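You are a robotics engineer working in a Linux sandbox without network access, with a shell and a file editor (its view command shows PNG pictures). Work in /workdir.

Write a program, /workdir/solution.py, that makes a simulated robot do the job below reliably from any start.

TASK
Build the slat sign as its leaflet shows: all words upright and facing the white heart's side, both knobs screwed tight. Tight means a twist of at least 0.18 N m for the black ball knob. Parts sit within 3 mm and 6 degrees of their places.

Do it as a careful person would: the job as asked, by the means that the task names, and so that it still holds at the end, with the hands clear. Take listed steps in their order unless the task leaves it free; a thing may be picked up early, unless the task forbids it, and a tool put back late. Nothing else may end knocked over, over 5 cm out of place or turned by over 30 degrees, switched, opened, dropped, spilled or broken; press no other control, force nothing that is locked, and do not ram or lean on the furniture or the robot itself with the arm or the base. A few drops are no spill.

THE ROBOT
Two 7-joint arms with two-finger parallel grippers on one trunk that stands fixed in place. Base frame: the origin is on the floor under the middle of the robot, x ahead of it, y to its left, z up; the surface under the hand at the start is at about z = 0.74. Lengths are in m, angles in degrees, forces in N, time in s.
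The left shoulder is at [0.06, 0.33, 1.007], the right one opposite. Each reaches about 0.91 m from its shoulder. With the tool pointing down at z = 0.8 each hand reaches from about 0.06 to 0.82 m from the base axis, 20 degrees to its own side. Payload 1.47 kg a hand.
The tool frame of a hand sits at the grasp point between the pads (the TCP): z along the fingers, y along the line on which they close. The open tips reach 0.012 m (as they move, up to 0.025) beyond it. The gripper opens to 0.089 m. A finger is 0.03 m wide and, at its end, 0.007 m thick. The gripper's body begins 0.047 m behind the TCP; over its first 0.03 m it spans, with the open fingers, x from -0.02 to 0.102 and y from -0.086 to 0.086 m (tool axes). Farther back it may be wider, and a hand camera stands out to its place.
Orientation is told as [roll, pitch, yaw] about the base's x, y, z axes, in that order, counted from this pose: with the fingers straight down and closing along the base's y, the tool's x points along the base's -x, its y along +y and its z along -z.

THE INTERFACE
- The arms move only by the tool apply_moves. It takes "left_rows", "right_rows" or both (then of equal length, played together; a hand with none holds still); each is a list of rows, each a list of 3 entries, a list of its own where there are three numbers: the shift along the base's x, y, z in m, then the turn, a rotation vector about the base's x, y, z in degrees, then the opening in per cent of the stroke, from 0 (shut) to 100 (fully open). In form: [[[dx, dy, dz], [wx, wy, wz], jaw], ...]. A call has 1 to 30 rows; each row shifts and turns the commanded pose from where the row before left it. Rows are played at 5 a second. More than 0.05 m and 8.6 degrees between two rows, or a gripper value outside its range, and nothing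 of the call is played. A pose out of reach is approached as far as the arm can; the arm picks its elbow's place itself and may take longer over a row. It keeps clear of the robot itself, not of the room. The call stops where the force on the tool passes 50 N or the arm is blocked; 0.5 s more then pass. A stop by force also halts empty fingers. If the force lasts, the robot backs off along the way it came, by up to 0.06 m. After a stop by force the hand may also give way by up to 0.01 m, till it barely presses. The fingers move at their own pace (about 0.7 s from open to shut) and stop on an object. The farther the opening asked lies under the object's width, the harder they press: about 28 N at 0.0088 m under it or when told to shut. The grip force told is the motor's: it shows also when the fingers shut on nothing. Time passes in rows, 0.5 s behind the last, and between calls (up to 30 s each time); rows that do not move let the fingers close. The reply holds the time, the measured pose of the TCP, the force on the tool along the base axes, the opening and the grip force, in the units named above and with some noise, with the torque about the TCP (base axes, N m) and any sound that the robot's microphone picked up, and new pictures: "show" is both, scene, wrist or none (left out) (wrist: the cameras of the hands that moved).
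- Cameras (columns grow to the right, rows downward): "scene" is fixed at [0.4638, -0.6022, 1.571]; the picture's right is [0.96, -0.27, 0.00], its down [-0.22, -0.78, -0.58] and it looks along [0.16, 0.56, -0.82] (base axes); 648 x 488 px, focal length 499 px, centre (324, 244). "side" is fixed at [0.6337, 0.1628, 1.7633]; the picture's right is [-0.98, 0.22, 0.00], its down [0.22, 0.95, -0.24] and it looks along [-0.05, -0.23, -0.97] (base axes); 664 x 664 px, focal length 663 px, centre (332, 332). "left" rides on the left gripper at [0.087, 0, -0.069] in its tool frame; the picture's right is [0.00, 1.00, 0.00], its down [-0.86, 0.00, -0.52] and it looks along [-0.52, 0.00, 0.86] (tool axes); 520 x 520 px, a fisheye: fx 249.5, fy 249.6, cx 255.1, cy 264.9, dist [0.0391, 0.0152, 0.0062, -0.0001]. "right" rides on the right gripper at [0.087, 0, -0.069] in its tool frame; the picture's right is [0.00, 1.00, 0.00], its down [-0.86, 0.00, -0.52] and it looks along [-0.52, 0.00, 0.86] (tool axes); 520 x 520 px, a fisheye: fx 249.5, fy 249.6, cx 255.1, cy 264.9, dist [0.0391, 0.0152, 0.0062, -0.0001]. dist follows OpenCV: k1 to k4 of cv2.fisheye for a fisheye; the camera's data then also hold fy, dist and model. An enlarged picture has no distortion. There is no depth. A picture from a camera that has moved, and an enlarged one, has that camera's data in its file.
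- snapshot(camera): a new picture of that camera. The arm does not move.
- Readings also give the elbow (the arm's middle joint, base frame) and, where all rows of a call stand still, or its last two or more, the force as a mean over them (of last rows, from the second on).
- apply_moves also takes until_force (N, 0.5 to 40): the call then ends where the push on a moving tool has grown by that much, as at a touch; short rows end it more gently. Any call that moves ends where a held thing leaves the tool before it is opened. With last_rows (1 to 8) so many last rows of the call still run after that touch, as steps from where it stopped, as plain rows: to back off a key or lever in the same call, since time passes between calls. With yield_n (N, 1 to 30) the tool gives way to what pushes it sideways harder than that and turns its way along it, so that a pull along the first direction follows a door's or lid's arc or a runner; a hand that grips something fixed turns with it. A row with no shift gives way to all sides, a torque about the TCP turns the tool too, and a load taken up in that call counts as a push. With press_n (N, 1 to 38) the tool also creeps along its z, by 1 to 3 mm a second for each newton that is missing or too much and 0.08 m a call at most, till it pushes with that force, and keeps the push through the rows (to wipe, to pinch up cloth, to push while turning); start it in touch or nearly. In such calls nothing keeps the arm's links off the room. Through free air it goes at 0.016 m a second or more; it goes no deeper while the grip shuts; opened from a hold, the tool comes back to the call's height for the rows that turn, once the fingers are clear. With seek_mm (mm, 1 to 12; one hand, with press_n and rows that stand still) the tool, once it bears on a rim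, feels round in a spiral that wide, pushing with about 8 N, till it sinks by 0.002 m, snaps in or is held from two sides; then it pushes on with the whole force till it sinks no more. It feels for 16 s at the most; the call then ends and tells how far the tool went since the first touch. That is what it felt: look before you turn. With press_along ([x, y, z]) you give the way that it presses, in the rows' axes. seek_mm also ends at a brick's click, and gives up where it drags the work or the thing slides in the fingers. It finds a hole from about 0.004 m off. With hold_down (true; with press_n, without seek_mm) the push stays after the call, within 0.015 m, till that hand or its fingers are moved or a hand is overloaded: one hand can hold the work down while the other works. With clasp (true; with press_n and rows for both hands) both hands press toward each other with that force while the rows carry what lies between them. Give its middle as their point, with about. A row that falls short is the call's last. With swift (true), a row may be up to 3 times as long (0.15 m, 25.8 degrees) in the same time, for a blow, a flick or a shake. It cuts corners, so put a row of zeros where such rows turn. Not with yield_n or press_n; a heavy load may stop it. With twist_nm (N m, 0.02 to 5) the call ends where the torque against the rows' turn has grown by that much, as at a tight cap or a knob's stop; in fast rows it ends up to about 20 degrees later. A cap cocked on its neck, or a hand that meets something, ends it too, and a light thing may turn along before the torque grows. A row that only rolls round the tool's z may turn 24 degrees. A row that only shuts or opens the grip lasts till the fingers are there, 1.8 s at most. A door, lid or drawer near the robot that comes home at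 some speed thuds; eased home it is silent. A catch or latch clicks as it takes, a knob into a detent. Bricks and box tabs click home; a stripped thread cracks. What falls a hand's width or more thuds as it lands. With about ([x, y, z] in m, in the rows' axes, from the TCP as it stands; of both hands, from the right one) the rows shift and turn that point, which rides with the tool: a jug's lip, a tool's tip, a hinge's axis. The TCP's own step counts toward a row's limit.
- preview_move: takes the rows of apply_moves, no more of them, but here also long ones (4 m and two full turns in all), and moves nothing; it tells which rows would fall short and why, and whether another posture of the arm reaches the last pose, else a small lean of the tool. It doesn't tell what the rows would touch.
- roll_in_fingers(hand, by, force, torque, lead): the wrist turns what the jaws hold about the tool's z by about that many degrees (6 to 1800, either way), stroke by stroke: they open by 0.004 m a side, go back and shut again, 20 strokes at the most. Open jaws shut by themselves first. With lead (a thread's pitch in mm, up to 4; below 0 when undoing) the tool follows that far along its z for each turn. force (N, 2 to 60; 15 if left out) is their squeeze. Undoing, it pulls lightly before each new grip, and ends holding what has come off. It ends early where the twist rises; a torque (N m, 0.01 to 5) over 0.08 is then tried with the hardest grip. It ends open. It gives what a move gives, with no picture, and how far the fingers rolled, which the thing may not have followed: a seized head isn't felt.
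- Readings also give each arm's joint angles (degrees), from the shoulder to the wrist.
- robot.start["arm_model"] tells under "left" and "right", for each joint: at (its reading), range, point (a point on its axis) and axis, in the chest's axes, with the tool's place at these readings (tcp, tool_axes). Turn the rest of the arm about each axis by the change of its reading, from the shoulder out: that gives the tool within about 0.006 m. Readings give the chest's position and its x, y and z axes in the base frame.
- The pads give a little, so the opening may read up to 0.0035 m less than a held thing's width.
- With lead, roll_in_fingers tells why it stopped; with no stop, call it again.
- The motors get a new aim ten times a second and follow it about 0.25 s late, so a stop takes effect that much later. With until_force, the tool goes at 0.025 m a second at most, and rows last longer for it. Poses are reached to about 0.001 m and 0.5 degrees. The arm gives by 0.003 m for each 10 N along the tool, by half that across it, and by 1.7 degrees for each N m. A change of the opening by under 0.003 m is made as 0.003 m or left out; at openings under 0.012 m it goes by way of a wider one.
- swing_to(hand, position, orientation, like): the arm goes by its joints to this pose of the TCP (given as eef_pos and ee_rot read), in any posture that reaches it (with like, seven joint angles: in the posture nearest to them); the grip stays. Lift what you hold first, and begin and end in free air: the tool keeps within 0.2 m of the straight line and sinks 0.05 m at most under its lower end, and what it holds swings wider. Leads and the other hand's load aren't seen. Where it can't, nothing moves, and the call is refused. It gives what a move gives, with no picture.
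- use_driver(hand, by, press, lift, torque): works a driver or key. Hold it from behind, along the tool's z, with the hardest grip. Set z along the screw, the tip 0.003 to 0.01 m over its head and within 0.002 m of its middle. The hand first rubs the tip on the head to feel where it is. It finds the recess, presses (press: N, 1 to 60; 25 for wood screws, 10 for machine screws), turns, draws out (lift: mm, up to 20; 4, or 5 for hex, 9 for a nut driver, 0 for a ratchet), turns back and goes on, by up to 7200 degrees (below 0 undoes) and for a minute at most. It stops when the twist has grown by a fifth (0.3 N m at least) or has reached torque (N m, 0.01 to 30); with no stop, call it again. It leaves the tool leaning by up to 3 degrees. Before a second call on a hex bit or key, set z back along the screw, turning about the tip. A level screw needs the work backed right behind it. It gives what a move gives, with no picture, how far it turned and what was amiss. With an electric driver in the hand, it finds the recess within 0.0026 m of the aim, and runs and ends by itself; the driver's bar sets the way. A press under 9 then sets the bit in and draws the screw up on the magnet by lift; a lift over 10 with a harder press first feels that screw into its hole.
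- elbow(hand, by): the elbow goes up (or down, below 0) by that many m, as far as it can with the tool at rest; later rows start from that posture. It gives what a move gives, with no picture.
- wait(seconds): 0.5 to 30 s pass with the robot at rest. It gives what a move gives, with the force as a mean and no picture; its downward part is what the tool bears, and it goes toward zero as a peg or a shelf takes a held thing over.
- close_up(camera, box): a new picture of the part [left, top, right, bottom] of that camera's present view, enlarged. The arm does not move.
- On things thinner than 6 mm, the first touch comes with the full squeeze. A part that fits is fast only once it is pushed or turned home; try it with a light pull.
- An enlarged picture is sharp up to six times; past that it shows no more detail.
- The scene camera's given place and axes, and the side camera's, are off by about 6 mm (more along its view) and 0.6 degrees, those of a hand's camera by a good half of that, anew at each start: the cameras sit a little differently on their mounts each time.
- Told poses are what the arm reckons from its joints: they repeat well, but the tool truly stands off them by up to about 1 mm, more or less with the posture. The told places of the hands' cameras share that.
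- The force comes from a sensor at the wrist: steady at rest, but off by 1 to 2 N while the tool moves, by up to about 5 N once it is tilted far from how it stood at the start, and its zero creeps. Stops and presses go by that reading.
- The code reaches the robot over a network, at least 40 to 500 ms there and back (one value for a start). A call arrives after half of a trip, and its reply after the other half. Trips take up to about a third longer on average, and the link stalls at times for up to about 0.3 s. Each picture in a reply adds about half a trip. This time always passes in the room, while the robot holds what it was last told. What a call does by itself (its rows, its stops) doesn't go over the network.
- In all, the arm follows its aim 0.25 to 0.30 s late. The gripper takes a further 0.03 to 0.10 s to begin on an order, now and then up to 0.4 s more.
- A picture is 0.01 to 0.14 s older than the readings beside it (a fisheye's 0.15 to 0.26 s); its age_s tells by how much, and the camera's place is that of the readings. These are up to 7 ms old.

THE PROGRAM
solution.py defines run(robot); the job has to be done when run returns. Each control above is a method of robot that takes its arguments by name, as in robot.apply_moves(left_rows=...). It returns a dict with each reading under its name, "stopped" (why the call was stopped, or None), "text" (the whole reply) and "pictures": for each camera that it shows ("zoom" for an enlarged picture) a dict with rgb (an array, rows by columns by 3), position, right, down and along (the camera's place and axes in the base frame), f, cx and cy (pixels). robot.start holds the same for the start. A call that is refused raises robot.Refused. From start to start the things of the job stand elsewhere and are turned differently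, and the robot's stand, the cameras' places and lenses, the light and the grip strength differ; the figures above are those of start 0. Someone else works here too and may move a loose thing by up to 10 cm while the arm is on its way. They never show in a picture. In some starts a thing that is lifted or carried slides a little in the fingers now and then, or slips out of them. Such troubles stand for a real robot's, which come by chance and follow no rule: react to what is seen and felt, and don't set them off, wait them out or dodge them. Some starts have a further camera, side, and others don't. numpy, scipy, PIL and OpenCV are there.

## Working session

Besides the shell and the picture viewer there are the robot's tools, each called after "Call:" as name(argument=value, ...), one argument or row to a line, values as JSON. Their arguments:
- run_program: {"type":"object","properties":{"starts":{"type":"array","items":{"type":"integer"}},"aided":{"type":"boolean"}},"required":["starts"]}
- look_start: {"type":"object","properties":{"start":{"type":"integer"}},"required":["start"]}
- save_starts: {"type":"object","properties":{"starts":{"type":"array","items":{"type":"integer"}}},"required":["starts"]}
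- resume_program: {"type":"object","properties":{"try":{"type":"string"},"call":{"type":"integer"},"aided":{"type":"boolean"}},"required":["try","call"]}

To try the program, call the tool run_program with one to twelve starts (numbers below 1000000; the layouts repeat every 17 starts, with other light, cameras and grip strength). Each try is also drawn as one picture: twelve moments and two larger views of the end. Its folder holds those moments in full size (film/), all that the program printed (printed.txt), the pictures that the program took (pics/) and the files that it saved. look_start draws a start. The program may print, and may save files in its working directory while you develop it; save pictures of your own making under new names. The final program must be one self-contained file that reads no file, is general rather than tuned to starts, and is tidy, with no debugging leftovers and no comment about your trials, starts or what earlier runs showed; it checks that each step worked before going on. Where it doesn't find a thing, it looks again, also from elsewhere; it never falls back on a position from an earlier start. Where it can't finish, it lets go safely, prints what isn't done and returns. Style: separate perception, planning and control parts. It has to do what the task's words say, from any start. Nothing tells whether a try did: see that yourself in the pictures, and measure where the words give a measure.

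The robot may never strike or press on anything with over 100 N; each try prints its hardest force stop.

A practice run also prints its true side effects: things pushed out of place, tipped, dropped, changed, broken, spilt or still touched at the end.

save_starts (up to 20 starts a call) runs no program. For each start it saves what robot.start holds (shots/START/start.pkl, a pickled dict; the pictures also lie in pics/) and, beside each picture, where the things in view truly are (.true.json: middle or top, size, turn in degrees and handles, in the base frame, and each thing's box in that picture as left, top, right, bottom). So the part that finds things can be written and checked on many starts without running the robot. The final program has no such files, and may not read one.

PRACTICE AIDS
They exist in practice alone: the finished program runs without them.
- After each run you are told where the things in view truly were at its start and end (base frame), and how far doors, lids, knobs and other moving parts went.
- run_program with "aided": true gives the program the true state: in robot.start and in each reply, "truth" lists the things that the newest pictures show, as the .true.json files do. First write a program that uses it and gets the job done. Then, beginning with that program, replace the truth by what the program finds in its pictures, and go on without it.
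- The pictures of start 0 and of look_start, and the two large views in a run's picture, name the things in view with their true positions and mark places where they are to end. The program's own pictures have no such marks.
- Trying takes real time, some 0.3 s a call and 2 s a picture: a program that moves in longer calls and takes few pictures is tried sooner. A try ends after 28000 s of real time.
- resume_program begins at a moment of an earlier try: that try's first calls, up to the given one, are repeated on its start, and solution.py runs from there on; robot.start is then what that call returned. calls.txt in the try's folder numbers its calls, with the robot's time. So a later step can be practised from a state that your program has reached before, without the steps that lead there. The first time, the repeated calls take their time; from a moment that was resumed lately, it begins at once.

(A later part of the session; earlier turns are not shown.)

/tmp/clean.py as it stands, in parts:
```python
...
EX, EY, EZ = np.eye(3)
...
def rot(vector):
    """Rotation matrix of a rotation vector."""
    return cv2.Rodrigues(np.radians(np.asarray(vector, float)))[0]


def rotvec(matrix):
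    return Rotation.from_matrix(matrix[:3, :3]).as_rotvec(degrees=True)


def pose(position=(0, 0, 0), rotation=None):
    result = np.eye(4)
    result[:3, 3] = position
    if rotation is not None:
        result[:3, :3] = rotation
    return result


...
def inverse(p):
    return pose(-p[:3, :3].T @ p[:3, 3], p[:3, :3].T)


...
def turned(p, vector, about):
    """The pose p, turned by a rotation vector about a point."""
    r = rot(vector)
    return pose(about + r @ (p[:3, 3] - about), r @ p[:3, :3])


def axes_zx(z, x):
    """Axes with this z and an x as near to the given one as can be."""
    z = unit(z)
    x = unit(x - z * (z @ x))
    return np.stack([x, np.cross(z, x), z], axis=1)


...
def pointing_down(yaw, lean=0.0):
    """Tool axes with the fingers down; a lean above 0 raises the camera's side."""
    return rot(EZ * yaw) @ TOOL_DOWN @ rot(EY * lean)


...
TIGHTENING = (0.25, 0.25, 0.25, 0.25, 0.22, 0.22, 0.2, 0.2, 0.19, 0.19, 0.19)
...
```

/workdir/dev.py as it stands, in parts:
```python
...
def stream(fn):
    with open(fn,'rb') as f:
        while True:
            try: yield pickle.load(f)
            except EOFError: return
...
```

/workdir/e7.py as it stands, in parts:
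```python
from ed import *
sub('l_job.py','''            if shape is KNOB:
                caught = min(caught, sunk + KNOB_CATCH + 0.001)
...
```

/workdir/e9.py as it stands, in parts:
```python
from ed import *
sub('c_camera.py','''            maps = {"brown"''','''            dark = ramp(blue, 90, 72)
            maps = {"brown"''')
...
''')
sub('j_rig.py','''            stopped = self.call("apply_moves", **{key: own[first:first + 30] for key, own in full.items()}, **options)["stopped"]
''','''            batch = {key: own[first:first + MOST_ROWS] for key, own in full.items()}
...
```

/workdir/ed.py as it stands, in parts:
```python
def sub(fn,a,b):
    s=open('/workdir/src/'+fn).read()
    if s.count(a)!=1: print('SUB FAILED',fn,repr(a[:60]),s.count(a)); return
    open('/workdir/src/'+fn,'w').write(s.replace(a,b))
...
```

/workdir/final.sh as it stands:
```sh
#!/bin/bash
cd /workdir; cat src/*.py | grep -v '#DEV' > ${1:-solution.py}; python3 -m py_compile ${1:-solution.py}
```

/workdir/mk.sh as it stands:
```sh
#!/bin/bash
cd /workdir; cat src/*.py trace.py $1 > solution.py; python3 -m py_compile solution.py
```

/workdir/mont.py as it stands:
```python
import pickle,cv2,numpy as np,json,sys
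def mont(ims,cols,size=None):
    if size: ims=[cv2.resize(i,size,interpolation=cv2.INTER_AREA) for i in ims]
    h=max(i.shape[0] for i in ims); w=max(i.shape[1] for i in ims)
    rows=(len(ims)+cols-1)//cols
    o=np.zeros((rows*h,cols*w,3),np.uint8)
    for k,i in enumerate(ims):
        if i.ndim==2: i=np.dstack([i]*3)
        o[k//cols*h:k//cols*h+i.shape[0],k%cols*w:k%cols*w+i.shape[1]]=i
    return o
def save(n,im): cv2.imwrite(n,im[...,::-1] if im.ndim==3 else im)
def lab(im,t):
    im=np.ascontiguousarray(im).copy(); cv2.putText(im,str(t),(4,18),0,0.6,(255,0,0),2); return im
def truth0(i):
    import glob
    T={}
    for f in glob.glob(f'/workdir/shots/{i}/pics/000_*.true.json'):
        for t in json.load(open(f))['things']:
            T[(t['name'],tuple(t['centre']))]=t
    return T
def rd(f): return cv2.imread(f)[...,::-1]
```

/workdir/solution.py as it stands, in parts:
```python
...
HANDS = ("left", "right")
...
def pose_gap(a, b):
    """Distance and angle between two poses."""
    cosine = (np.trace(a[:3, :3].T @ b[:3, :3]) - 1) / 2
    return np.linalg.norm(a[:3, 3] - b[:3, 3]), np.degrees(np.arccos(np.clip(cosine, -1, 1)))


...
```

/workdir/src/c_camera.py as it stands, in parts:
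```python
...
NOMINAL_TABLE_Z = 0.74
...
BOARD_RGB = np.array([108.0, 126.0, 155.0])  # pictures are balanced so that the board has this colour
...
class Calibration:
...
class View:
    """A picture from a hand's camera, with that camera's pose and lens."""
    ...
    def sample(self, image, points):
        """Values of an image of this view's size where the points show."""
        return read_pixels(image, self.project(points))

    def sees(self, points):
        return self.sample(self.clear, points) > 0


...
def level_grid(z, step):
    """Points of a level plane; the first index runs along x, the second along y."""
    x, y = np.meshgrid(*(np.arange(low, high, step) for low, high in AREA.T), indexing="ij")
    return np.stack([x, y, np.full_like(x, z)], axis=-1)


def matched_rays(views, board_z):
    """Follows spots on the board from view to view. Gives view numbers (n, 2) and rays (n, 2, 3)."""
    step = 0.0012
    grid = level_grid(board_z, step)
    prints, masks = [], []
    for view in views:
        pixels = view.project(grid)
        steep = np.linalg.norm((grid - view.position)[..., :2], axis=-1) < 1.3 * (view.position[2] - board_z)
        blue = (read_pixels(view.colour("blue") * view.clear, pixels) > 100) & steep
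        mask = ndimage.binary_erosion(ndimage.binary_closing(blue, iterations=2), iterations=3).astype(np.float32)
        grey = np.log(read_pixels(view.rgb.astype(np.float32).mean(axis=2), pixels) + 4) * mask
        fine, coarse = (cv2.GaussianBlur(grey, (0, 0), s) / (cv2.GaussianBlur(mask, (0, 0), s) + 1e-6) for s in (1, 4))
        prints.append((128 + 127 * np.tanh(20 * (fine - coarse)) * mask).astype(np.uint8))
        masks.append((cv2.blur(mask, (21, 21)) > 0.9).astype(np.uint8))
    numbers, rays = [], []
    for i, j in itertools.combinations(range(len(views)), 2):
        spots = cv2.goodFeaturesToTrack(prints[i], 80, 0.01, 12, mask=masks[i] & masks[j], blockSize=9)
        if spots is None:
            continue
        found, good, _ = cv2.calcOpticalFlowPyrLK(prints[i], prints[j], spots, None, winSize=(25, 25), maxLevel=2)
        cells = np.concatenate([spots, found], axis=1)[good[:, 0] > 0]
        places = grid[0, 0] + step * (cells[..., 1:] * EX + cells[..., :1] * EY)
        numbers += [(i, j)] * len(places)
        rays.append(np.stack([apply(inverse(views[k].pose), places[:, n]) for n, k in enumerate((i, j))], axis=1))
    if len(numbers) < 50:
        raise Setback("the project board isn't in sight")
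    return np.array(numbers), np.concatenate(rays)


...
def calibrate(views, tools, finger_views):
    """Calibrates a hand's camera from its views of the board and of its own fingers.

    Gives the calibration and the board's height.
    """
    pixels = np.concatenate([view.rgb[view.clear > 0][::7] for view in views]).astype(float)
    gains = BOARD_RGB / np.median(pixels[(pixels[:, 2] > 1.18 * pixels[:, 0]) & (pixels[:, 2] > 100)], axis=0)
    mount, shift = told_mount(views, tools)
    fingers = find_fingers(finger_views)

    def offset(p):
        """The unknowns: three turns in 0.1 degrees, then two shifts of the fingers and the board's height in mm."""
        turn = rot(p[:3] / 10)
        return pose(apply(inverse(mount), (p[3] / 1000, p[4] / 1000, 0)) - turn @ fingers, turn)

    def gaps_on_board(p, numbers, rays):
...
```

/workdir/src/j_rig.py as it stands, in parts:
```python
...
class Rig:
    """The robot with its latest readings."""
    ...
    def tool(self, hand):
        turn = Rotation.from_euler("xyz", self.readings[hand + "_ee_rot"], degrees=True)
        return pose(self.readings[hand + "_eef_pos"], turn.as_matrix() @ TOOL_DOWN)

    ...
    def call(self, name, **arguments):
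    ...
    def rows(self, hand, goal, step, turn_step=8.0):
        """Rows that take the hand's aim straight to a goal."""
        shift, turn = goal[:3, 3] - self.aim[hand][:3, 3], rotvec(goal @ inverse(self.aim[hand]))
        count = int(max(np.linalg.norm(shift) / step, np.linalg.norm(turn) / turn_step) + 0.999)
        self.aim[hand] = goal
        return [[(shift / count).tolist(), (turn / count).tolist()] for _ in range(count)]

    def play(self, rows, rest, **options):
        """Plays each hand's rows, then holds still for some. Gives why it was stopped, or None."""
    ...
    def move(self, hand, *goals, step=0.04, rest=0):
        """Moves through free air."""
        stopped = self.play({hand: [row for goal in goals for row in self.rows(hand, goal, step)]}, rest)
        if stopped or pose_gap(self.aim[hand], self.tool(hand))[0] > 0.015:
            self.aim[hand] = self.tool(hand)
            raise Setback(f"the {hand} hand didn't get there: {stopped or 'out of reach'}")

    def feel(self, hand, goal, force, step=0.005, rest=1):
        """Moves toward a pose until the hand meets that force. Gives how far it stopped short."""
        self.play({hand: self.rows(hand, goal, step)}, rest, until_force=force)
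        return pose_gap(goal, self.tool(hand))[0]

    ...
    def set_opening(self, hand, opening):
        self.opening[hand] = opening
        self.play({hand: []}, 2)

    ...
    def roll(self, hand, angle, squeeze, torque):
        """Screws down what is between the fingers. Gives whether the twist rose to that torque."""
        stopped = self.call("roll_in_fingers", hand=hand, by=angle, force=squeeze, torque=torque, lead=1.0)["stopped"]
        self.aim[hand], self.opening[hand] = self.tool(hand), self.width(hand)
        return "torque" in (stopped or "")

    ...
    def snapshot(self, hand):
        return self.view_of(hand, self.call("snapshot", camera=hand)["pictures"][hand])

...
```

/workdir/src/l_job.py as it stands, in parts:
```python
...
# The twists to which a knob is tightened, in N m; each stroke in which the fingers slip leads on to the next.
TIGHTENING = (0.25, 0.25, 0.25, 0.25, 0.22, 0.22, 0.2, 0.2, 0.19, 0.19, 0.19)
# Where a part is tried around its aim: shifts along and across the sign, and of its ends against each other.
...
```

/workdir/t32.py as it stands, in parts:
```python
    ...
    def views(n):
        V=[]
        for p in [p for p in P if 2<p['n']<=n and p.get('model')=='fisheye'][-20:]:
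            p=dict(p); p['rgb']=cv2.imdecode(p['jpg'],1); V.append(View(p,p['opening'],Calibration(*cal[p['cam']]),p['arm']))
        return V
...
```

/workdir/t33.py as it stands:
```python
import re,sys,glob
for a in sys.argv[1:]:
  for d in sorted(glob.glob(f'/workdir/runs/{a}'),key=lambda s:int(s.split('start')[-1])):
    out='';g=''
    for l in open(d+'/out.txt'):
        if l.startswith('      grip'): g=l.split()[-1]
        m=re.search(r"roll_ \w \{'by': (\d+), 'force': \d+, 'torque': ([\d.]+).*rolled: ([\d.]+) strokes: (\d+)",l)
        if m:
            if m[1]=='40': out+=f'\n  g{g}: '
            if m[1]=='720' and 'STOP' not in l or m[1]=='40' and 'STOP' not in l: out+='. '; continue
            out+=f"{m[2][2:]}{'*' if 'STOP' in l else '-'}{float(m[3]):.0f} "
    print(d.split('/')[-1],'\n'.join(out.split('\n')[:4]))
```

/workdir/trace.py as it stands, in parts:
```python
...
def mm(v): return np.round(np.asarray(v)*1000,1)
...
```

```bash
cd /workdir && grep -E '^   #(36[1-3]|45[89]|4[67][0-9]|480) ' runs/023_start134/out.txt | sed "s/'force'//; s/'torque'//; s/, 'lead': 1.0//; s/the twist at the wrist rose to the torque asked for//" | cut -c1-200; python3 t33.py '023*'; python3 - <<'E'
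from dev import *
for d in sorted(glob.glob('runs/02[13]_*')+glob.glob('runs/017_*')):
    try: F=list(stream(d+'/fits.pkl'))
    except FileNotFoundError: continue
    o=[];last=None;pend=False
    for f in F:
        if f[1]=='held' and 'knob' in f[2]: pend=True
        if f[2]=='foot':
            if pend and last is not None: o.append(round(rotvec(f[4]@inverse(last))[2],1))
            last=f[4]; pend=False
    print(d[9:],o,end='; ')
E
```

```text
   #361 t686 apply l {'until_force': 6} [ 276.3 -259.1  782.8] [0.1, 18.5, 178.7] F[0.7, 0.0, -0.2] M0.01 w40.3  
   #362 t688 apply l  [ 276.  -258.8 1017.6] [0.1, 18.4, 178.6] F[0.9, -0.3, -0.8] M0.02 w40.3  
   #363 t694 swing l  [ 459.5  379.9 1040.5] [-0.1, 0.1, 40.2] F[0.4, -0.2, -0.5] M0.0 w40.3  
   #458 t866 roll_ l {'by': 40, : 20, : 0.15} [553.8 -13.2 950.1] [0.2, -0.4, 52.1] F[0.4, -0.2, -0.7] M0.0 w41.5  fingers rolled: 40.0 strokes: 1
   #459 t867 apply l  [553.5 -13.5 950. ] [-0.3, 0.2, 52.1] F[0.2, -0.2, -0.4] M0.01 w41.5  
   #460 t916 roll_ l {'by': 720, : 20, : 0.15} [553.7 -13.7 949.4] [0.0, -0.1, 51.9] F[0.3, 0.0, -0.6] M0.01 w41.5  fingers rolled: 720.0 strokes: 5
   #461 t918 apply l  [552.8 -14.5 949.6] [0.0, -0.1, 51.9] F[0.4, 0.0, -0.4] M0.01 w41.5  
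   #462 t966 roll_ l {'by': 720, : 20, : 0.15} [553.3 -14.  947.8] [0.5, -0.4, 51.9] F[0.3, -0.1, -0.5] M0.0 w41.5  fingers rolled: 720.0 strokes: 5
   #463 t968 apply l  [553.2 -13.9 947.8] [0.0, -0.3, 51.9] F[0.1, 0.0, -0.5] M0.0 w41.5  
   #464 t1024 roll_ l {'by': 720, : 20, : 0.15} [553.7 -13.8 946.2] [0.0, -0.5, 133.5] F[0.1, -0.2, -0.5] M0.0 w41.5 STOP  fingers rolled: 671.0 strokes: 6
   #465 t1025 apply l  [553.6 -13.7 946.2] [0.0, 0.0, 133.5] F[0.4, -0.1, -0.6] M0.01 w41.5  
   #466 t1039 roll_ l {'by': 30, : 60, : 0.25} [553.9 -13.4 946.7] [-0.5, -0.2, 113.8] F[0.2, -0.4, -0.6] M0.01 w41.5 STOP  fingers rolled: 10.0 strokes: 2
   #467 t1040 apply l  [553.4 -14.1 946.9] [0.0, 0.0, 113.8] F[0.4, -0.3, -0.6] M0.01 w41.5  
   #468 t1054 roll_ l {'by': 30, : 60, : 0.25} [553.5 -14.3 946.7] [-0.3, 0.1, 75.7] F[0.3, -0.2, -0.4] M0.01 w41.5 STOP  fingers rolled: 16.0 strokes: 2
   #469 t1056 apply l  [553.5 -14.3 946.7] [-0.3, 0.1, 75.7] F[0.3, -0.3, -0.6] M0.01 w41.5  
   #470 t1069 roll_ l {'by': 30, : 60, : 0.25} [553.2 -13.4 947.1] [-0.3, 0.1, 51.1] F[-0.1, -0.2, -0.7] M0.01 w41.5 STOP  fingers rolled: 16.0 strokes: 2
   #471 t1070 apply l  [553.2 -13.5 946.9] [0.2, 0.1, 51.1] F[0.0, -0.1, -0.5] M0.01 w41.5  
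   #472 t1085 roll_ l {'by': 30, : 60, : 0.25} [553.8 -14.7 947.4] [-0.4, 0.0, 14.2] F[0.1, -0.2, -0.4] M0.01 w41.5  fingers rolled: 30.0 strokes: 2
   #473 t1086 apply l  [553.1 -14.  947.1] [0.2, -0.2, 14.2] F[0.0, 0.0, -0.4] M0.02 w41.5  
   #474 t1099 roll_ l {'by': 30, : 60, : 0.25} [553.4 -13.9 947.1] [0.2, -0.2, 0.9] F[0.1, -0.3, -0.6] M0.01 w41.5 STOP  fingers rolled: 10.0 strokes: 2
   #475 t1100 apply l  [553.4 -13.9 947. ] [0.2, -0.2, 0.9] F[0.1, -0.2, -0.6] M0.02 w41.5  
   #476 t1114 roll_ l {'by': 30, : 60, : 0.25} [553.3 -14.8 947.2] [0.0, -0.2, -21.2] F[0.0, -0.4, -0.4] M0.01 w41.5 STOP  fingers rolled: 11.0 strokes: 2
   #477 t1115 apply l  [553.2 -13.  947.4] [0.0, -0.2, -21.2] F[0.1, -0.5, -0.6] M0.02 w41.5  
   #478 t1116 apply l  [553.2 -13.  947.4] [0.0, -0.2, -21.2] F[0.2, -0.4, -0.5] M0.02 w38.7  
   #479 t1118 apply l  [ 553.   -13.9 1007.7] [0.0, -0.2, -21.3] F[0.2, -0.3, -0.7] M0.01 w38.7  
   #480 t1121 swing l  [ 300.2  499.9 1079.8] [0.2, 0.2, 180.0] F[0.5, -0.2, -0.6] M0.01 w38.7  
023_start122 
  g27.8: . . . 15*672 25*1 25*1 25*1 25*17 25*10 
  g28.3: . . . 15*659 25*10 25*1 25*1 25*1 25*0 
023_start123 
  g20.8: . . . 15*679 25-30 25*18 25-30 25-30 25-30 22*1 22*10 22*10 22-30 22*10 
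  g20.6: . . . 15*645 25-30 25*19 25-30 25*1 25*17 25-30 25*1 25*16 
023_start124 
023_start125 
  g22.0: . . . 15*658 25-30 25-30 25-30 25-30 22-30 22-30 2*1 2*10 2*16 2*17 2*10 
  g21.6: . . . 15*648 25-30 25-30 25-30 25-30 22*1 22*0 22*0 22-30 22*17 22*1 
023_start126 
  g27.8: . . . 15*669 25*10 25*17 25*19 25*1 25*11 
  g28.1: . . . 15*670 25*17 25*1 25*0 25*1 25*0 
023_start127 
  g19.8: . . . 15*676 25-30 25-30 25-30 25-30 22-30 22-30 2-30 2-30 19-30 19*10 19-30 19-30 
  g19.6: 15*2 15*2 25-30 25-30 25-30 25-30 22-30 22-30 2-30 2-30 19-30 19*17 19-30 19-30 
  g19.5: 15*1 15*2 25-30 25-30 25-30 25-30 22-30 22*1 22-30 2*19 2-30 2*11 2*16 2-30 19*10 
023_start130 
  g27.2: . . . 15*651 25*11 25*17 25*1 25*18 25-30 25*11 
  g26.4: . . . 15*672 25*1 25*1 25*0 25*17 25*1 
023_start131 
  g28.3: . . . 15*670 25*1 25*1 25*16 25*1 25*10 
  g27.8: . . . 15*668 25*1 25*5 25*1 25*0 25*0 
023_start132 
  g28.5: . . . 15*673 25*10 25*2 25*10 25*6 25*10 
  g28.2: . . . 15*675 25*17 25*1 25*1 25*1 25*1 
023_start133 
  g28.0: . . . 15*674 25*1 25*1 25*18 25*1 25*18 
  g27.8: . . . 15*673 25*1 25*1 25*1 25*1 25*1 
023_start134 
  g26.7: . . . 15*671 25*10 25*16 25*16 25-30 25*10 25*11 
  g26.8: . . . 15*650 25*1 25*16 25*10 25*18 25*17 
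023_start135 
  g27.7: . . . 15*651 25*1 25*11 25*19 25-30 25-30 25*19 25-30 25*19 
  g28.3: . . . 15*674 25*1 25*17 25*1 25*1 25-30 25*22 
start51 []; start52 [-0.0, 0.1, -0.2]; start53 [0.2, -0.6]; start54 [0.7, -0.2]; start57 [0.0, -0.0, -0.3]; start59 [0.1, -0.1, -0.3]; start63 [0.0, -0.2]; start64 [-0.7, -0.4]; start65 [-0.2, -0.6]; start68 [-0.7, 0.0]; start70 [-0.2, -0.4]; start82 [-0.2, -0.3]; start102 [-0.1, 0.1]; start103 [0.0, 0.0, 0.0, -0.2]; start104 [0.1, -0.2]; start105 []; start106 [-0.8, 0.0]; start107 [-0.4, -0.0, -0.3]; start108 [-0.3, 0.0, 0.2]; start109 [-0.0, -0.3, -0.2]; start110 [0.1, 0.0, 0.2]; start111 [-0.1, -0.3]; start112 [-0.1, -0.5, -0.0]; start115 [-0.1, -0.4]; start122 [0.6, 0.0]; start123 [-3.5, -0.9]; start125 [-0.0, -0.2, -0.3]; start126 [-0.3, -0.1]; start127 [-0.1, -1.2, 0.9]; start130 [-0.1, -0.1]; start131 [0.2, -0.2]; start132 [-0.2, -0.4]; start133 [-0.2, -0.5]; start134 [-0.3, -2.0, -0.3]; start135 [-1.1, 0.2]; 
```

```bash
cd /workdir && grep -E 'roll_' runs/023_start127/out.txt | sed "s/'force'//; s/'torque'//; s/, 'lead': 1.0//; s/the twist at the wrist rose to the torque asked for//; s/fingers rolled//; s/{'by'://; s/ M-*0.0[0-9]* w4...//" | cut -c1-150 | sed -n '1,7p;16,19p;31,52p'; grep -B3 -m1 roll_ runs/023_start127/out.txt | cut -c1-150; sed -n 1,40p x8.py | cut -c1-200
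```

```text
   #415 t864 roll_ l  40, : 20, : 0.15} [374.9 -13.5 950.3] [0.1, 0.2, 55.1] F[0.1, -0.6, 0.5]  : 40.0 strokes: 1
   #417 t915 roll_ l  720, : 20, : 0.15} [374.3 -13.3 948.4] [-0.7, -0.1, 54.9] F[0.3, -0.6, 0.4]  : 720.0 strokes: 5
   #419 t966 roll_ l  720, : 20, : 0.15} [374.6 -12.5 945.8] [0.2, 0.3, 54.9] F[0.1, -0.5, 0.2]  : 720.0 strokes: 5
   #421 t1024 roll_ l  720, : 20, : 0.15} [374.1 -13.1 945.6] [-0.7, -0.4, 133.9] F[0.3, -0.6, 0.3] STOP  : 676.0 strokes: 6
   #423 t1032 roll_ l  30, : 60, : 0.25} [375.9 -13.3 945.6] [-0.1, 0.2, 104.0] F[0.3, -0.4, 0.3]  : 30.0 strokes: 1
   #425 t1039 roll_ l  30, : 60, : 0.25} [374.2 -14.  945.7] [0.0, -0.1, 74.2] F[0.3, -0.5, 0.3]  : 30.0 strokes: 1
   #427 t1047 roll_ l  30, : 60, : 0.25} [374.4 -13.5 945.5] [0.0, 0.0, 44.0] F[0.3, -0.6, 0.3]  : 30.0 strokes: 1
   #445 t1189 roll_ l  30, : 60, : 0.19} [374.5 -13.4 947.5] [-0.6, 0.2, 0.0] F[0.3, -0.4, 0.3]  : 30.0 strokes: 2
   #463 t1236 roll_ l  40, : 20, : 0.15} [378.5 -14.5 946. ] [0.2, 0.1, 89.4] F[0.3, -0.3, 0.4] STOP  : 2.0 strokes: 2
   #465 t1249 roll_ l  720, : 20, : 0.15} [378.2 -14.8 947.1] [0.1, 0.1, 85.6] F[0.5, -0.7, 0.4] STOP  : 2.0 strokes: 2
   #467 t1256 roll_ l  30, : 60, : 0.25} [378.4 -14.1 947. ] [0.1, 0.2, 55.5] F[0.5, -0.6, 0.4]  : 30.0 strokes: 1
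   #507 t1476 roll_ l  40, : 20, : 0.15} [379.  -14.8 945.7] [0.0, 0.1, 84.7] F[0.3, -0.5, 0.6] STOP  : 1.0 strokes: 2
   #509 t1489 roll_ l  720, : 20, : 0.15} [378.7 -14.8 946.8] [0.0, 0.2, 80.1] F[0.3, -0.5, 0.5] STOP  : 2.0 strokes: 2
   #511 t1496 roll_ l  30, : 60, : 0.25} [378.9 -15.1 946.8] [0.1, 0.1, 50.3] F[0.3, -0.6, 0.4]  : 30.0 strokes: 1
   #513 t1504 roll_ l  30, : 60, : 0.25} [379.2 -14.7 947. ] [0.1, -0.2, 20.0] F[0.4, -0.7, 0.5]  : 30.0 strokes: 1
   #515 t1511 roll_ l  30, : 60, : 0.25} [379.5 -14.5 947. ] [-0.1, 0.1, -9.9] F[0.3, -0.6, 0.3]  : 30.0 strokes: 1
   #517 t1526 roll_ l  30, : 60, : 0.25} [378.1 -14.8 946.8] [0.0, 0.1, 15.3] F[0.3, -0.6, 0.6]  : 30.0 strokes: 1
   #519 t1534 roll_ l  30, : 60, : 0.22} [379.5 -14.7 947. ] [-0.1, 0.1, -14.8] F[0.3, -0.5, 0.6]  : 30.0 strokes: 1
   #521 t1557 roll_ l  30, : 60, : 0.22} [378.6 -15.  947.1] [0.0, 0.1, 37.3] F[0.4, -0.5, 0.6] STOP  : 1.0 strokes: 2
   #523 t1565 roll_ l  30, : 60, : 0.22} [379.5 -14.5 947.1] [-0.1, 0.2, 7.6] F[0.3, -0.3, 0.5]  : 30.0 strokes: 1
   #525 t1582 roll_ l  30, : 60, : 0.2} [378.8 -14.9 947.1] [0.3, -0.1, -29.8] F[0.3, -0.6, 0.5] STOP  : 19.0 strokes: 2
   #527 t1606 roll_ l  30, : 60, : 0.2} [379.  -14.7 947.4] [-0.1, 0.0, -4.5] F[0.4, -0.5, 0.5]  : 30.0 strokes: 2
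   #529 t1628 roll_ l  30, : 60, : 0.2} [379.1 -14.8 947.7] [0.0, 0.0, 37.0] F[0.2, -0.7, 0.6] STOP  : 11.0 strokes: 2
   #531 t1644 roll_ l  30, : 60, : 0.2} [379.2 -14.9 947.7] [0.1, 0.0, 13.3] F[0.3, -0.5, 0.6] STOP  : 16.0 strokes: 2
   #533 t1660 roll_ l  30, : 60, : 0.2} [379.1 -14.6 947.8] [0.0, 0.0, -27.0] F[0.4, -0.6, 0.5]  : 30.0 strokes: 2
   #535 t1683 roll_ l  30, : 60, : 0.19} [379.2 -14.5 948. ] [0.0, -0.1, 8.8] F[0.4, -0.5, 0.7] STOP  : 10.0 strokes: 2
   #581 t1772 roll_ r  40, : 20, : 0.15} [ 389.6 -205.1  950.3] [0.1, 0.0, -127.0] F[-0.2, -0.3, -0.4]  : 40.0 strokes: 1
   #583 t1815 roll_ r  720, : 20, : 0.15} [ 388.7 -205.2  948.9] [0.4, 0.2, 52.9] F[-0.3, -0.4, 0.5]  : 720.0 strokes: 5
   #585 t1866 roll_ r  720, : 20, : 0.15} [ 388.6 -204.4  948.2] [-0.3, 0.4, 52.6] F[-0.1, -0.5, 0.0]  : 720.0 strokes: 5
   #587 t1923 roll_ r  720, : 20, : 0.15} [ 390.1 -204.4  946.7] [0.2, 0.1, 142.4] F[-0.5, -0.5, 0.1] STOP  : 672.0 strokes: 6
   #589 t1931 roll_ r  30, : 60, : 0.25} [ 390.2 -205.6  946.9] [-0.2, -0.1, 112.5] F[-0.1, -0.5, 0.1]  : 30.0 strokes: 1
   #591 t1940 roll_ r  30, : 60, : 0.25} [ 390.3 -205.5  947.1] [0.2, 0.0, 82.4] F[-0.4, -0.2, 0.4]  : 30.0 strokes: 1
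   #593 t1947 roll_ r  30, : 60, : 0.25} [ 390.9 -205.   947.2] [-0.1, 0.1, 52.7] F[-0.3, -0.4, 0.1]  : 30.0 strokes: 1
      home [ 0.3 -0.1  0. ]
   #414 t858 apply l {'until_force': 3.5} [375.1 -13.6 950.4] [0.0, 0.1, 95.0] F[-0.1, -0.3, 0.9] M-0.01 w27.7 STOP stopped in row 12 (left hand): the
   tap sunk 4.4
   #415 t864 roll_ l {'by': 40, 'force': 20, 'torque': 0.15, 'lead': 1.0} [374.9 -13.5 950.3] [0.1, 0.2, 55.1] F[0.1, -0.6, 0.5] M-0.01 w42.1  fingers

def run(robot):
    sys.stdout = open("out.txt", "w", buffering=1)
    h='right'
    def rep(tag,r):
        T=robot.snapshot(camera='scene')['truth']
        print(tag,r.get('fingers rolled'),r.get('strokes'),bool(r['stopped']),mm(r[h+'_eef_pos']),r[h+'_ee_rot'][2],r['time'],[(t['name'][-4:],t['yaw']) for t in T if 'foot' in t['name'] or (t['name']
    rep('start',robot.wait(seconds=0.5))
    rep(0,robot.roll_in_fingers(hand=h,by=720,force=20,torque=.15,lead=1.0))
    for tq in [.25]*7+[.2]*3+[.3,.3,.35,.5,.5]:
        rep(tq,robot.roll_in_fingers(hand=h,by=20,force=60,torque=tq,lead=1.0))
```

```bash
cd /workdir && cp xhead.py x12.py && cat >> x12.py <<'E'
    global trace_call
    trace_call=lambda *a:None
    rig=Rig(robot); h='left'
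    def rep(tag):
        r=rig.readings
        T=robot.snapshot(camera='scene')['truth']
        print(tag,r.get('fingers rolled'),mm(r[h+'_eef_pos']),r[h+'_ee_rot'][2],[(t['name'][-4:],t['yaw']) for t in T if 'foot' in t['name'] or (t['name'][-4:] in('knob','post') and abs(t['centre'][1]+.015)<.02)])
    axis=rig.tool(h)[:2,3].copy()
    def turn(a,f,t):
        met=rig.roll(h,a,f,t); now=rig.tool(h)
        rig.move(h,pose(np.r_[axis,max(now[2,3],.9456)],axes_zx(-EZ,now[:3,0])),rest=2); rep(f'{a} {t} {met}')
    rep('start'); turn(40,20,.15)
    for i in range(3): turn(720,20,.15)
    for t in TIGHTENING: turn(30,60,t)
    def probe(tag,dz=0,dx=0,dy=0,lean=0,rate=4,n=7,roll=0):
        out=[]
        for yaw in(120,60):
            R=pointing_down(yaw,lean)@rot(EX*roll); c=np.r_[axis,.9285]
            T=pose(c+R@np.array([dx,dy,-.0178-dz]),R)
            rig.set_opening(h,.042); rig.move(h,T,rest=3); rig.set_opening(h,0.0)
            about=(c-T[:3,3]).tolist()
            r=rig.call('apply_moves',left_rows=[[[0,0,0],[0,0,-rate],0]]*n,about=about)
            rig.aim[h]=turned(T,-EZ*rate*n,c)
            out.append((r['left_moment'][2],r['left_grip_force'],round(r['left_grip_width']*1000,1)))
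        rep(f'{tag} {out}')
    probe('base'); probe('fast',rate=8,n=4); probe('slow',rate=1.5,n=16)
    for dz in(-.004,-.002,.002,.004): probe(f'dz{dz}',dz=dz)
    for dx in(-.01,-.005,.005,.01): probe(f'dx{dx}',dx=dx)
    probe('lean',lean=10); probe('base')
    rig.set_opening(h,.042)
E
./mk.sh x12.py
```

```text
(no output)
```

Call:
resume_program(
  try="023_start127",
  call=414,
  aided=true,
)

```text
start 127: the program ran to its end; ended at 1416 s after 167 calls; force stops 0; side effects: none; picture: runs/025_start127/film.png
truly, at the start (base frame, m): sign foot middle [0.383, -0.108, 0.771], turned 95.0 degrees; grooved post middle [0.559, -0.295, 0.826], turned -43.0 degrees; grooved post middle [0.463, -0.315, 0.826], turned -19.0 degrees; brown slat middle [0.294, 0.194, 0.765], turned -137.0 degrees; green slat middle [0.553, 0.017, 0.765], turned 68.0 degrees; white slat middle [0.258, 0.028, 0.765], turned -73.0 degrees; black slat middle [0.43, 0.175, 0.765], turned -90.0 degrees; top rail middle [0.3, -0.26, 0.756], turned -88.0 degrees; black ball knob middle [0.526, -0.44, 0.754], turned -139.0 degrees; black ball knob middle [0.465, -0.436, 0.755], turned 10.0 degrees; blue project board middle [0.415, -0.07, 0.749], turned -90.0 degrees
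truly, at the end (base frame, m): sign foot middle [0.383, -0.108, 0.771], turned 94.0 degrees; grooved post middle [0.376, -0.014, 0.848], turned -89.0 degrees; grooved post middle [0.389, -0.203, 0.848], turned 94.0 degrees; brown slat middle [0.382, -0.108, 0.787], turned 94.0 degrees; green slat middle [0.382, -0.108, 0.819], turned 94.0 degrees; white slat middle [0.382, -0.108, 0.851], turned 94.0 degrees; black slat middle [0.382, -0.108, 0.883], turned 94.0 degrees; top rail middle [0.384, -0.107, 0.907], turned -86.0 degrees; black ball knob middle [0.376, -0.014, 0.929], turned -15.0 degrees; black ball knob middle [0.465, -0.436, 0.755], turned 10.0 degrees; blue project board middle [0.415, -0.07, 0.749], turned -90.0 degrees; slat sign leaflet middle [0.732, -0.142, 0.873], turned -92.0 degrees
```

```bash
cd /workdir && tail -n +2 runs/024_start127/out.txt | cut -c1-190
```

```text
tail: cannot open 'runs/024_start127/out.txt' for reading: No such file or directory
```

```bash
cd /workdir; tail -n +2 runs/025_start127/out.txt | sed "s/'//g; s/[()]//g" | cut -c1-170
```

```text
start None [375.  -13.8 950.6] 95.0 [foot, 95.0, post, -85.0, knob, 11.0]
40 0.15 False 40.0 [375.6 -14.3 950.5] 55.3 [foot, 95.0, post, -88.0, knob, -29.0]
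720 0.15 False 720.0 [375.3 -13.7 949.1] 55.0 [foot, 95.0, post, -88.0, knob, -25.0]
720 0.15 False 720.0 [374.7 -14.  947.1] 54.9 [foot, 95.0, post, -88.0, knob, -23.0]
720 0.15 True 677.0 [374.9 -14.2 946. ] 134.4 [foot, 95.0, post, -88.0, knob, -3.0]
30 0.25 False 30.0 [374.6 -13.7 945.7] 104.5 [foot, 95.0, post, -88.0, knob, -4.0]
30 0.25 False 30.0 [375.5 -14.1 945.8] 74.6 [foot, 95.0, post, -89.0, knob, -5.0]
30 0.25 False 30.0 [375.8 -14.3 945.5] 44.5 [foot, 95.0, post, -89.0, knob, -5.0]
30 0.25 False 30.0 [374.8 -14.1 945.7] 14.2 [foot, 95.0, post, -89.0, knob, -5.0]
30 0.22 True 18.0 [375.4 -14.1 945.6] -21.9 [foot, 94.0, post, -89.0, knob, -6.0]
30 0.22 False 30.0 [375.3 -13.9 945.7] 2.6 [foot, 94.0, post, -89.0, knob, -7.0]
30 0.2 True 1.0 [375.4 -13.7 946. ] 42.7 [foot, 94.0, post, -89.0, knob, -7.0]
30 0.2 False 30.0 [374.6 -13.6 946. ] 1.3 [foot, 94.0, post, -89.0, knob, -8.0]
30 0.19 True 1.0 [375.1 -13.5 946.2] 41.5 [foot, 94.0, post, -89.0, knob, -8.0]
30 0.19 True 16.0 [375.1 -13.8 946.3] 19.8 [foot, 94.0, post, -89.0, knob, -8.0]
30 0.19 False 30.0 [375.4 -14.1 946.5] -20.9 [foot, 94.0, post, -89.0, knob, -9.0]
base [0.06, 20.3, 27.7, 0.13, 19.3, 28.1] 30.0 [374.8 -14.2 946.6] 32.5 [foot, 94.0, post, -90.0, knob, -10.0]
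fast [0.13, 19.8, 27.7, 0.06, 20.5, 27.7] 30.0 [375.3 -13.8 946.2] 28.5 [foot, 94.0, post, -89.0, knob, -10.0]
slow [0.08, 20.3, 27.7, 0.17, 20.0, 28.1] 30.0 [374.8 -14.2 946.3] 36.7 [foot, 94.0, post, -90.0, knob, -11.0]
dz-0.004 [0.08, 20.0, 27.7, 0.16, 20.4, 28.1] 30.0 [375.1 -13.9 942. ] 32.8 [foot, 94.0, post, -90.0, knob, -12.0]
dz-0.002 [0.05, 20.3, 27.7, 0.14, 20.0, 28.1] 30.0 [375.2 -14.1 944.3] 32.7 [foot, 94.0, post, -90.0, knob, -12.0]
dz0.002 [0.03, 19.7, 27.7, 0.13, 20.1, 28.1] 30.0 [375.3 -13.8 949. ] 32.5 [foot, 94.0, post, -90.0, knob, -13.0]
dz0.004 [0.04, 20.0, 27.7, 0.14, 19.9, 28.1] 30.0 [375.3 -13.7 951. ] 32.6 [foot, 94.0, post, -90.0, knob, -13.0]
dx-0.01 [0.05, 20.5, 27.7, 0.17, 19.9, 28.1] 30.0 [383.3  -8.2 946.1] 32.7 [foot, 94.0, post, -90.0, knob, -14.0]
dx-0.005 [0.05, 20.2, 27.7, 0.16, 19.7, 28.1] 30.0 [378.9 -11.  946.3] 32.8 [foot, 94.0, post, -90.0, knob, -14.0]
dx0.005 [0.03, 19.6, 27.7, 0.15, 20.3, 28.1] 30.0 [369.9 -16.6 946.5] 32.7 [foot, 94.0, post, -90.0, knob, -14.0]
dx0.01 [0.05, 20.2, 27.7, 0.14, 20.4, 28.1] 30.0 [365.1 -19.1 946.3] 32.8 [foot, 94.0, post, -90.0, knob, -15.0]
lean [0.06, 20.7, 27.7, 0.16, 19.9, 28.1] 30.0 [376.8 -11.1 946.8] 32.6 [foot, 94.0, post, -90.0, knob, -15.0]
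base [0.08, 20.2, 28.1, 0.2, 19.9, 28.1] 30.0 [374.1 -12.4 946.3] 32.8 [foot, 94.0, post, -90.0, knob, -16.0]
```

```bash
cd /workdir
cat > e10.py <<'E'
from ed import *
sub('l_job.py','TIGHTENING = (0.25, 0.25, 0.25, 0.25, 0.22, 0.22, 0.2, 0.2, 0.19, 0.19, 0.19)','TIGHTENING = 3 * [0.25] + 3 * [0.22] + 3 * [0.2] + 8 * [0.19]')
sub('j_rig.py','''        self.play({hand: self.rows(hand, goal, step)}, rest, until_force=force)
''','''        stopped = self.play({hand: self.rows(hand, goal, step)}, rest, until_force=force)
        if not stopped and pose_gap(goal, self.tool(hand))[0] > 0.003:  # the arm is still on its way
            self.play({hand: []}, 2)
''')
sub('c_camera.py','''    pixels = np.concatenate([view.rgb[view.clear > 0][::7] for view in views]).astype(float)
    gains = BOARD_RGB / np.median(pixels[(pixels[:, 2] > 1.18 * pixels[:, 0]) & (pixels[:, 2] > 100)], axis=0)
''','''    gains = BOARD_RGB / board_colour(views)
''')
sub('c_camera.py','''def matched_rays(''','''def board_colour(views):
    """The colour in which a camera shows the board, the bluest large patch of the table."""
    grid = level_grid(NOMINAL_TABLE_Z, 0.01)
    colours = np.concatenate([view.sample(view.rgb, grid)[view.sees(grid)] for view in views]).astype(float)
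    colours = colours[colours[:, 2] > 0.5 * np.median(colours[:, 2])]
    blueness = np.log((colours[:, 2] + 4) / (colours[:, 0] + 4))
    return np.median(colours[blueness > np.percentile(blueness, 93) - 0.12], axis=0)


def matched_rays(''')
E
python3 e10.py; cat > t37.py <<'E'
from dev import *
for d in sorted(glob.glob('runs/02[13]_*')+glob.glob('runs/017_*')):
    P=[];cal={}
    for p in stream(d+'/views.pkl'):
        if p['n']<=38: P.append(p)
        else: cal[p['cam']]=p['cal'][3]
        if len(cal)==2: break
    o=d[9:]
    for h in HANDS:
        V=[]
        for p in P:
            if p['n']>2 and p['cam']==h and p.get('model')=='fisheye':
                p['rgb']=cv2.imdecode(p['jpg'],1); V.append(View(p,p['opening'],Calibration(),p['arm']))
        c=board_colour(V); o+=f" {c.astype(int)}{(c-BOARD_RGB/cal.get(h,1)).round().astype(int)}"
    print(o)
E
python3 t37.py | sed 's/  */ /g; s/\[ /[/g'
```

```text
start51 [121 133 148][-4 -5 -5] [115 130 146][0 0 -1]
start52 [99 110 125][-3 -4 -5] [107 115 130][-1 -1 0]
start53 [123 136 157][-1 -1 -1] [114 125 143][-1 -2 -2]
start54 [121 141 167][-1 -1 -1] [106 124 148][1 2 2]
start57 [115 124 134][7 6 6] [105 118 133][0 0 0]
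start59 [101 118 136][-2 -2 -2] [108 124 141][1 0 0]
start63 [109 121 139][-1 -2 -3] [108 118 134][0 -8 -21]
start64 [129 145 161][-4 -4 -5] [118 138 155][0 1 0]
start65 [106 126 155][-1 -2 -1] [91 116 154][0 0 1]
start68 [87 100 121][-3 -4 -5] [106 127 158][0 0 1]
start70 [99 119 146][-4 -5 -5] [108 133 158][1 1 1]
start82 [120 139 159][1 1 1] [108 128 149][1 1 1]
start102 [123 150 177][-2 -2 -3] [128 147 173][1 1 2]
start103 [119 140 162][-3 -4 -4] [135 152 171][1 0 0]
start104 [108 126 153][-3 -3 -3] [120 142 172][1 1 2]
start105 [124 133 147][0 0 -1] [116 136 156][2 2 1]
start106 [125 146 174][-2 -2 -2] [103 120 142][0 0 -1]
start107 [108 124 144][0 0 0] [118 130 147][1 0 0]
start108 [101 116 136][-3 -3 -3] [105 123 147][0 0 0]
start109 [116 140 169][-2 -1 -2] [117 140 168][1 1 0]
start110 [120 146 176][-1 -2 -3] [113 125 142][1 0 1]
start111 [127 148 178][-3 -3 -4] [112 127 149][0 0 0]
start112 [125 141 163][-3 -3 -4] [142 161 188][0 0 0]
start115 [98 117 143][-1 -1 -1] [134 150 173][1 1 1]
start122 [122 141 160][-2 -2 -2] [117 136 155][2 1 2]
start123 [116 132 155][-2 -2 -3] [119 133 156][1 1 1]
start124 [114 118 128][6 -8 -27] [102 114 129][-6 -12 -26]
start125 [104 117 138][-2 -2 -2] [112 134 166][-1 -1 -1]
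start126 [108 122 139][-1 -1 -2] [109 117 128][1 -9 -27]
start127 [110 127 149][-2 -2 -3] [112 129 150][1 1 1]
start130 [107 126 152][-2 -1 -2] [111 129 154][0 0 1]
start131 [114 133 158][0 -1 -1] [108 123 145][0 -3 -10]
start132 [122 142 167][-3 -3 -3] [134 155 182][2 2 2]
start133 [117 138 165][-1 -2 -2] [115 128 136][0 -1 -1]
start134 [121 137 164][0 0 0] [126 140 156][-1 -2 -2]
start135 [116 133 157][-2 -2 -2] [114 144 180][1 2 3]
```

Call:
save_starts(
  starts=[1020,1021,1022,1023,1024,1025,1026,1027,1028,1029,1030,1031,1032,1033,1034,1035,1036,1037,1038,1039],
)

```text
shots/1020: start.pkl, pics/000_scene.true.json, pics/000_right.true.json, pics/000_left.true.json, pics/000_side.true.json
shots/1021: start.pkl, pics/000_scene.true.json, pics/000_right.true.json, pics/000_left.true.json, pics/000_side.true.json
shots/1022: start.pkl, pics/000_scene.true.json, pics/000_right.true.json, pics/000_left.true.json, pics/000_side.true.json
shots/1023: start.pkl, pics/000_scene.true.json, pics/000_right.true.json, pics/000_left.true.json, pics/000_side.true.json
shots/1024: start.pkl, pics/000_scene.true.json, pics/000_right.true.json, pics/000_left.true.json, pics/000_side.true.json
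shots/1025: start.pkl, pics/000_scene.true.json, pics/000_right.true.json, pics/000_left.true.json, pics/000_side.true.json
shots/1026: start.pkl, pics/000_scene.true.json, pics/000_right.true.json, pics/000_left.true.json, pics/000_side.true.json
shots/1027: start.pkl, pics/000_scene.true.json, pics/000_right.true.json, pics/000_left.true.json, pics/000_side.true.json
shots/1028: start.pkl, pics/000_scene.true.json, pics/000_right.true.json, pics/000_left.true.json, pics/000_side.true.json
shots/1029: start.pkl, pics/000_scene.true.json, pics/000_right.true.json, pics/000_left.true.json, pics/000_side.true.json
shots/1030: start.pkl, pics/000_scene.true.json, pics/000_right.true.json, pics/000_left.true.json, pics/000_side.true.json
shots/1031: start.pkl, pics/000_scene.true.json, pics/000_right.true.json, pics/000_left.true.json, pics/000_side.true.json
shots/1032: start.pkl, pics/000_scene.true.json, pics/000_right.true.json, pics/000_left.true.json, pics/000_side.true.json
shots/1033: start.pkl, pics/000_scene.true.json, pics/000_right.true.json, pics/000_left.true.json, pics/000_side.true.json
shots/1034: start.pkl, pics/000_scene.true.json, pics/000_right.true.json, pics/000_left.true.json, pics/000_side.true.json
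shots/1035: start.pkl, pics/000_scene.true.json, pics/000_right.true.json, pics/000_left.true.json, pics/000_side.true.json
shots/1036: start.pkl, pics/000_scene.true.json, pics/000_right.true.json, pics/000_left.true.json, pics/000_side.true.json
shots/1037: start.pkl, pics/000_scene.true.json, pics/000_right.true.json, pics/000_left.true.json, pics/000_side.true.json
shots/1038: start.pkl, pics/000_scene.true.json, pics/000_right.true.json, pics/000_left.true.json, pics/000_side.true.json
shots/1039: start.pkl, pics/000_scene.true.json, pics/000_right.true.json, pics/000_left.true.json, pics/000_side.true.json
```

Call:
save_starts(
  starts=[1040,1041,1042,1043,1044,1045,1046,1047,1048,1049,1050,1051,1052,1053,1054,1055,1056,1057,1058,1059],
)

```text
shots/1040: start.pkl, pics/000_scene.true.json, pics/000_right.true.json, pics/000_left.true.json, pics/000_side.true.json
shots/1041: start.pkl, pics/000_scene.true.json, pics/000_right.true.json, pics/000_left.true.json, pics/000_side.true.json
shots/1042: start.pkl, pics/000_scene.true.json, pics/000_right.true.json, pics/000_left.true.json, pics/000_side.true.json
shots/1043: start.pkl, pics/000_scene.true.json, pics/000_right.true.json, pics/000_left.true.json, pics/000_side.true.json
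shots/1044: start.pkl, pics/000_scene.true.json, pics/000_right.true.json, pics/000_left.true.json, pics/000_side.true.json
shots/1045: start.pkl, pics/000_scene.true.json, pics/000_right.true.json, pics/000_left.true.json, pics/000_side.true.json
shots/1046: start.pkl, pics/000_scene.true.json, pics/000_right.true.json, pics/000_left.true.json, pics/000_side.true.json
shots/1047: start.pkl, pics/000_scene.true.json, pics/000_right.true.json, pics/000_left.true.json, pics/000_side.true.json
shots/1048: start.pkl, pics/000_scene.true.json, pics/000_right.true.json, pics/000_left.true.json, pics/000_side.true.json
shots/1049: start.pkl, pics/000_scene.true.json, pics/000_right.true.json, pics/000_left.true.json, pics/000_side.true.json
shots/1050: start.pkl, pics/000_scene.true.json, pics/000_right.true.json, pics/000_left.true.json, pics/000_side.true.json
shots/1051: start.pkl, pics/000_scene.true.json, pics/000_right.true.json, pics/000_left.true.json, pics/000_side.true.json
shots/1052: start.pkl, pics/000_scene.true.json, pics/000_right.true.json, pics/000_left.true.json, pics/000_side.true.json
shots/1053: start.pkl, pics/000_scene.true.json, pics/000_right.true.json, pics/000_left.true.json, pics/000_side.true.json
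shots/1054: start.pkl, pics/000_scene.true.json, pics/000_right.true.json, pics/000_left.true.json, pics/000_side.true.json
shots/1055: start.pkl, pics/000_scene.true.json, pics/000_right.true.json, pics/000_left.true.json, pics/000_side.true.json
shots/1056: start.pkl, pics/000_scene.true.json, pics/000_right.true.json, pics/000_left.true.json, pics/000_side.true.json
shots/1057: start.pkl, pics/000_scene.true.json, pics/000_right.true.json, pics/000_left.true.json, pics/000_side.true.json
shots/1058: start.pkl, pics/000_scene.true.json, pics/000_right.true.json, pics/000_left.true.json, pics/000_side.true.json
shots/1059: start.pkl, pics/000_scene.true.json, pics/000_right.true.json, pics/000_left.true.json, pics/000_side.true.json
```

Call:
save_starts(
  starts=[1060,1061,1062,1063,1064,1065,1066,1067,1068,1069,1070,1071,1072,1073,1074,1075,1076,1077,1078,1079],
)

```text
shots/1060: start.pkl, pics/000_scene.true.json, pics/000_right.true.json, pics/000_left.true.json, pics/000_side.true.json
shots/1061: start.pkl, pics/000_scene.true.json, pics/000_right.true.json, pics/000_left.true.json, pics/000_side.true.json
shots/1062: start.pkl, pics/000_scene.true.json, pics/000_right.true.json, pics/000_left.true.json, pics/000_side.true.json
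shots/1063: start.pkl, pics/000_scene.true.json, pics/000_right.true.json, pics/000_left.true.json, pics/000_side.true.json
shots/1064: start.pkl, pics/000_scene.true.json, pics/000_right.true.json, pics/000_left.true.json, pics/000_side.true.json
shots/1065: start.pkl, pics/000_scene.true.json, pics/000_right.true.json, pics/000_left.true.json, pics/000_side.true.json
shots/1066: start.pkl, pics/000_scene.true.json, pics/000_right.true.json, pics/000_left.true.json, pics/000_side.true.json
shots/1067: start.pkl, pics/000_scene.true.json, pics/000_right.true.json, pics/000_left.true.json, pics/000_side.true.json
shots/1068: start.pkl, pics/000_scene.true.json, pics/000_right.true.json, pics/000_left.true.json, pics/000_side.true.json
shots/1069: start.pkl, pics/000_scene.true.json, pics/000_right.true.json, pics/000_left.true.json, pics/000_side.true.json
shots/1070: start.pkl, pics/000_scene.true.json, pics/000_right.true.json, pics/000_left.true.json, pics/000_side.true.json
shots/1071: start.pkl, pics/000_scene.true.json, pics/000_right.true.json, pics/000_left.true.json, pics/000_side.true.json
shots/1072: start.pkl, pics/000_scene.true.json, pics/000_right.true.json, pics/000_left.true.json, pics/000_side.true.json
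shots/1073: start.pkl, pics/000_scene.true.json, pics/000_right.true.json, pics/000_left.true.json, pics/000_side.true.json
shots/1074: start.pkl, pics/000_scene.true.json, pics/000_right.true.json, pics/000_left.true.json, pics/000_side.true.json
shots/1075: start.pkl, pics/000_scene.true.json, pics/000_right.true.json, pics/000_left.true.json, pics/000_side.true.json
shots/1076: start.pkl, pics/000_scene.true.json, pics/000_right.true.json, pics/000_left.true.json, pics/000_side.true.json
shots/1077: start.pkl, pics/000_scene.true.json, pics/000_right.true.json, pics/000_left.true.json, pics/000_side.true.json
shots/1078: start.pkl, pics/000_scene.true.json, pics/000_right.true.json, pics/000_left.true.json, pics/000_side.true.json
shots/1079: start.pkl, pics/000_scene.true.json, pics/000_right.true.json, pics/000_left.true.json, pics/000_side.true.json
```

Call:
save_starts(
  starts=[1080,1081,1082,1083,1084,1085,1086,1087,1088,1089,1090,1091,1092,1093,1094,1095,1096,1097,1098,1099],
)

```text
shots/1080: start.pkl, pics/000_scene.true.json, pics/000_right.true.json, pics/000_left.true.json, pics/000_side.true.json
shots/1081: start.pkl, pics/000_scene.true.json, pics/000_right.true.json, pics/000_left.true.json, pics/000_side.true.json
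shots/1082: start.pkl, pics/000_scene.true.json, pics/000_right.true.json, pics/000_left.true.json, pics/000_side.true.json
shots/1083: start.pkl, pics/000_scene.true.json, pics/000_right.true.json, pics/000_left.true.json, pics/000_side.true.json
shots/1084: start.pkl, pics/000_scene.true.json, pics/000_right.true.json, pics/000_left.true.json, pics/000_side.true.json
shots/1085: start.pkl, pics/000_scene.true.json, pics/000_right.true.json, pics/000_left.true.json, pics/000_side.true.json
shots/1086: start.pkl, pics/000_scene.true.json, pics/000_right.true.json, pics/000_left.true.json, pics/000_side.true.json
shots/1087: start.pkl, pics/000_scene.true.json, pics/000_right.true.json, pics/000_left.true.json, pics/000_side.true.json
shots/1088: start.pkl, pics/000_scene.true.json, pics/000_right.true.json, pics/000_left.true.json, pics/000_side.true.json
shots/1089: start.pkl, pics/000_scene.true.json, pics/000_right.true.json, pics/000_left.true.json, pics/000_side.true.json
shots/1090: start.pkl, pics/000_scene.true.json, pics/000_right.true.json, pics/000_left.true.json, pics/000_side.true.json
shots/1091: start.pkl, pics/000_scene.true.json, pics/000_right.true.json, pics/000_left.true.json, pics/000_side.true.json
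shots/1092: start.pkl, pics/000_scene.true.json, pics/000_right.true.json, pics/000_left.true.json, pics/000_side.true.json
shots/1093: start.pkl, pics/000_scene.true.json, pics/000_right.true.json, pics/000_left.true.json, pics/000_side.true.json
shots/1094: start.pkl, pics/000_scene.true.json, pics/000_right.true.json, pics/000_left.true.json, pics/000_side.true.json
shots/1095: start.pkl, pics/000_scene.true.json, pics/000_right.true.json, pics/000_left.true.json, pics/000_side.true.json
shots/1096: start.pkl, pics/000_scene.true.json, pics/000_right.true.json, pics/000_left.true.json, pics/000_side.true.json
shots/1097: start.pkl, pics/000_scene.true.json, pics/000_right.true.json, pics/000_left.true.json, pics/000_side.true.json
shots/1098: start.pkl, pics/000_scene.true.json, pics/000_right.true.json, pics/000_left.true.json, pics/000_side.true.json
shots/1099: start.pkl, pics/000_scene.true.json, pics/000_right.true.json, pics/000_left.true.json, pics/000_side.true.json
```

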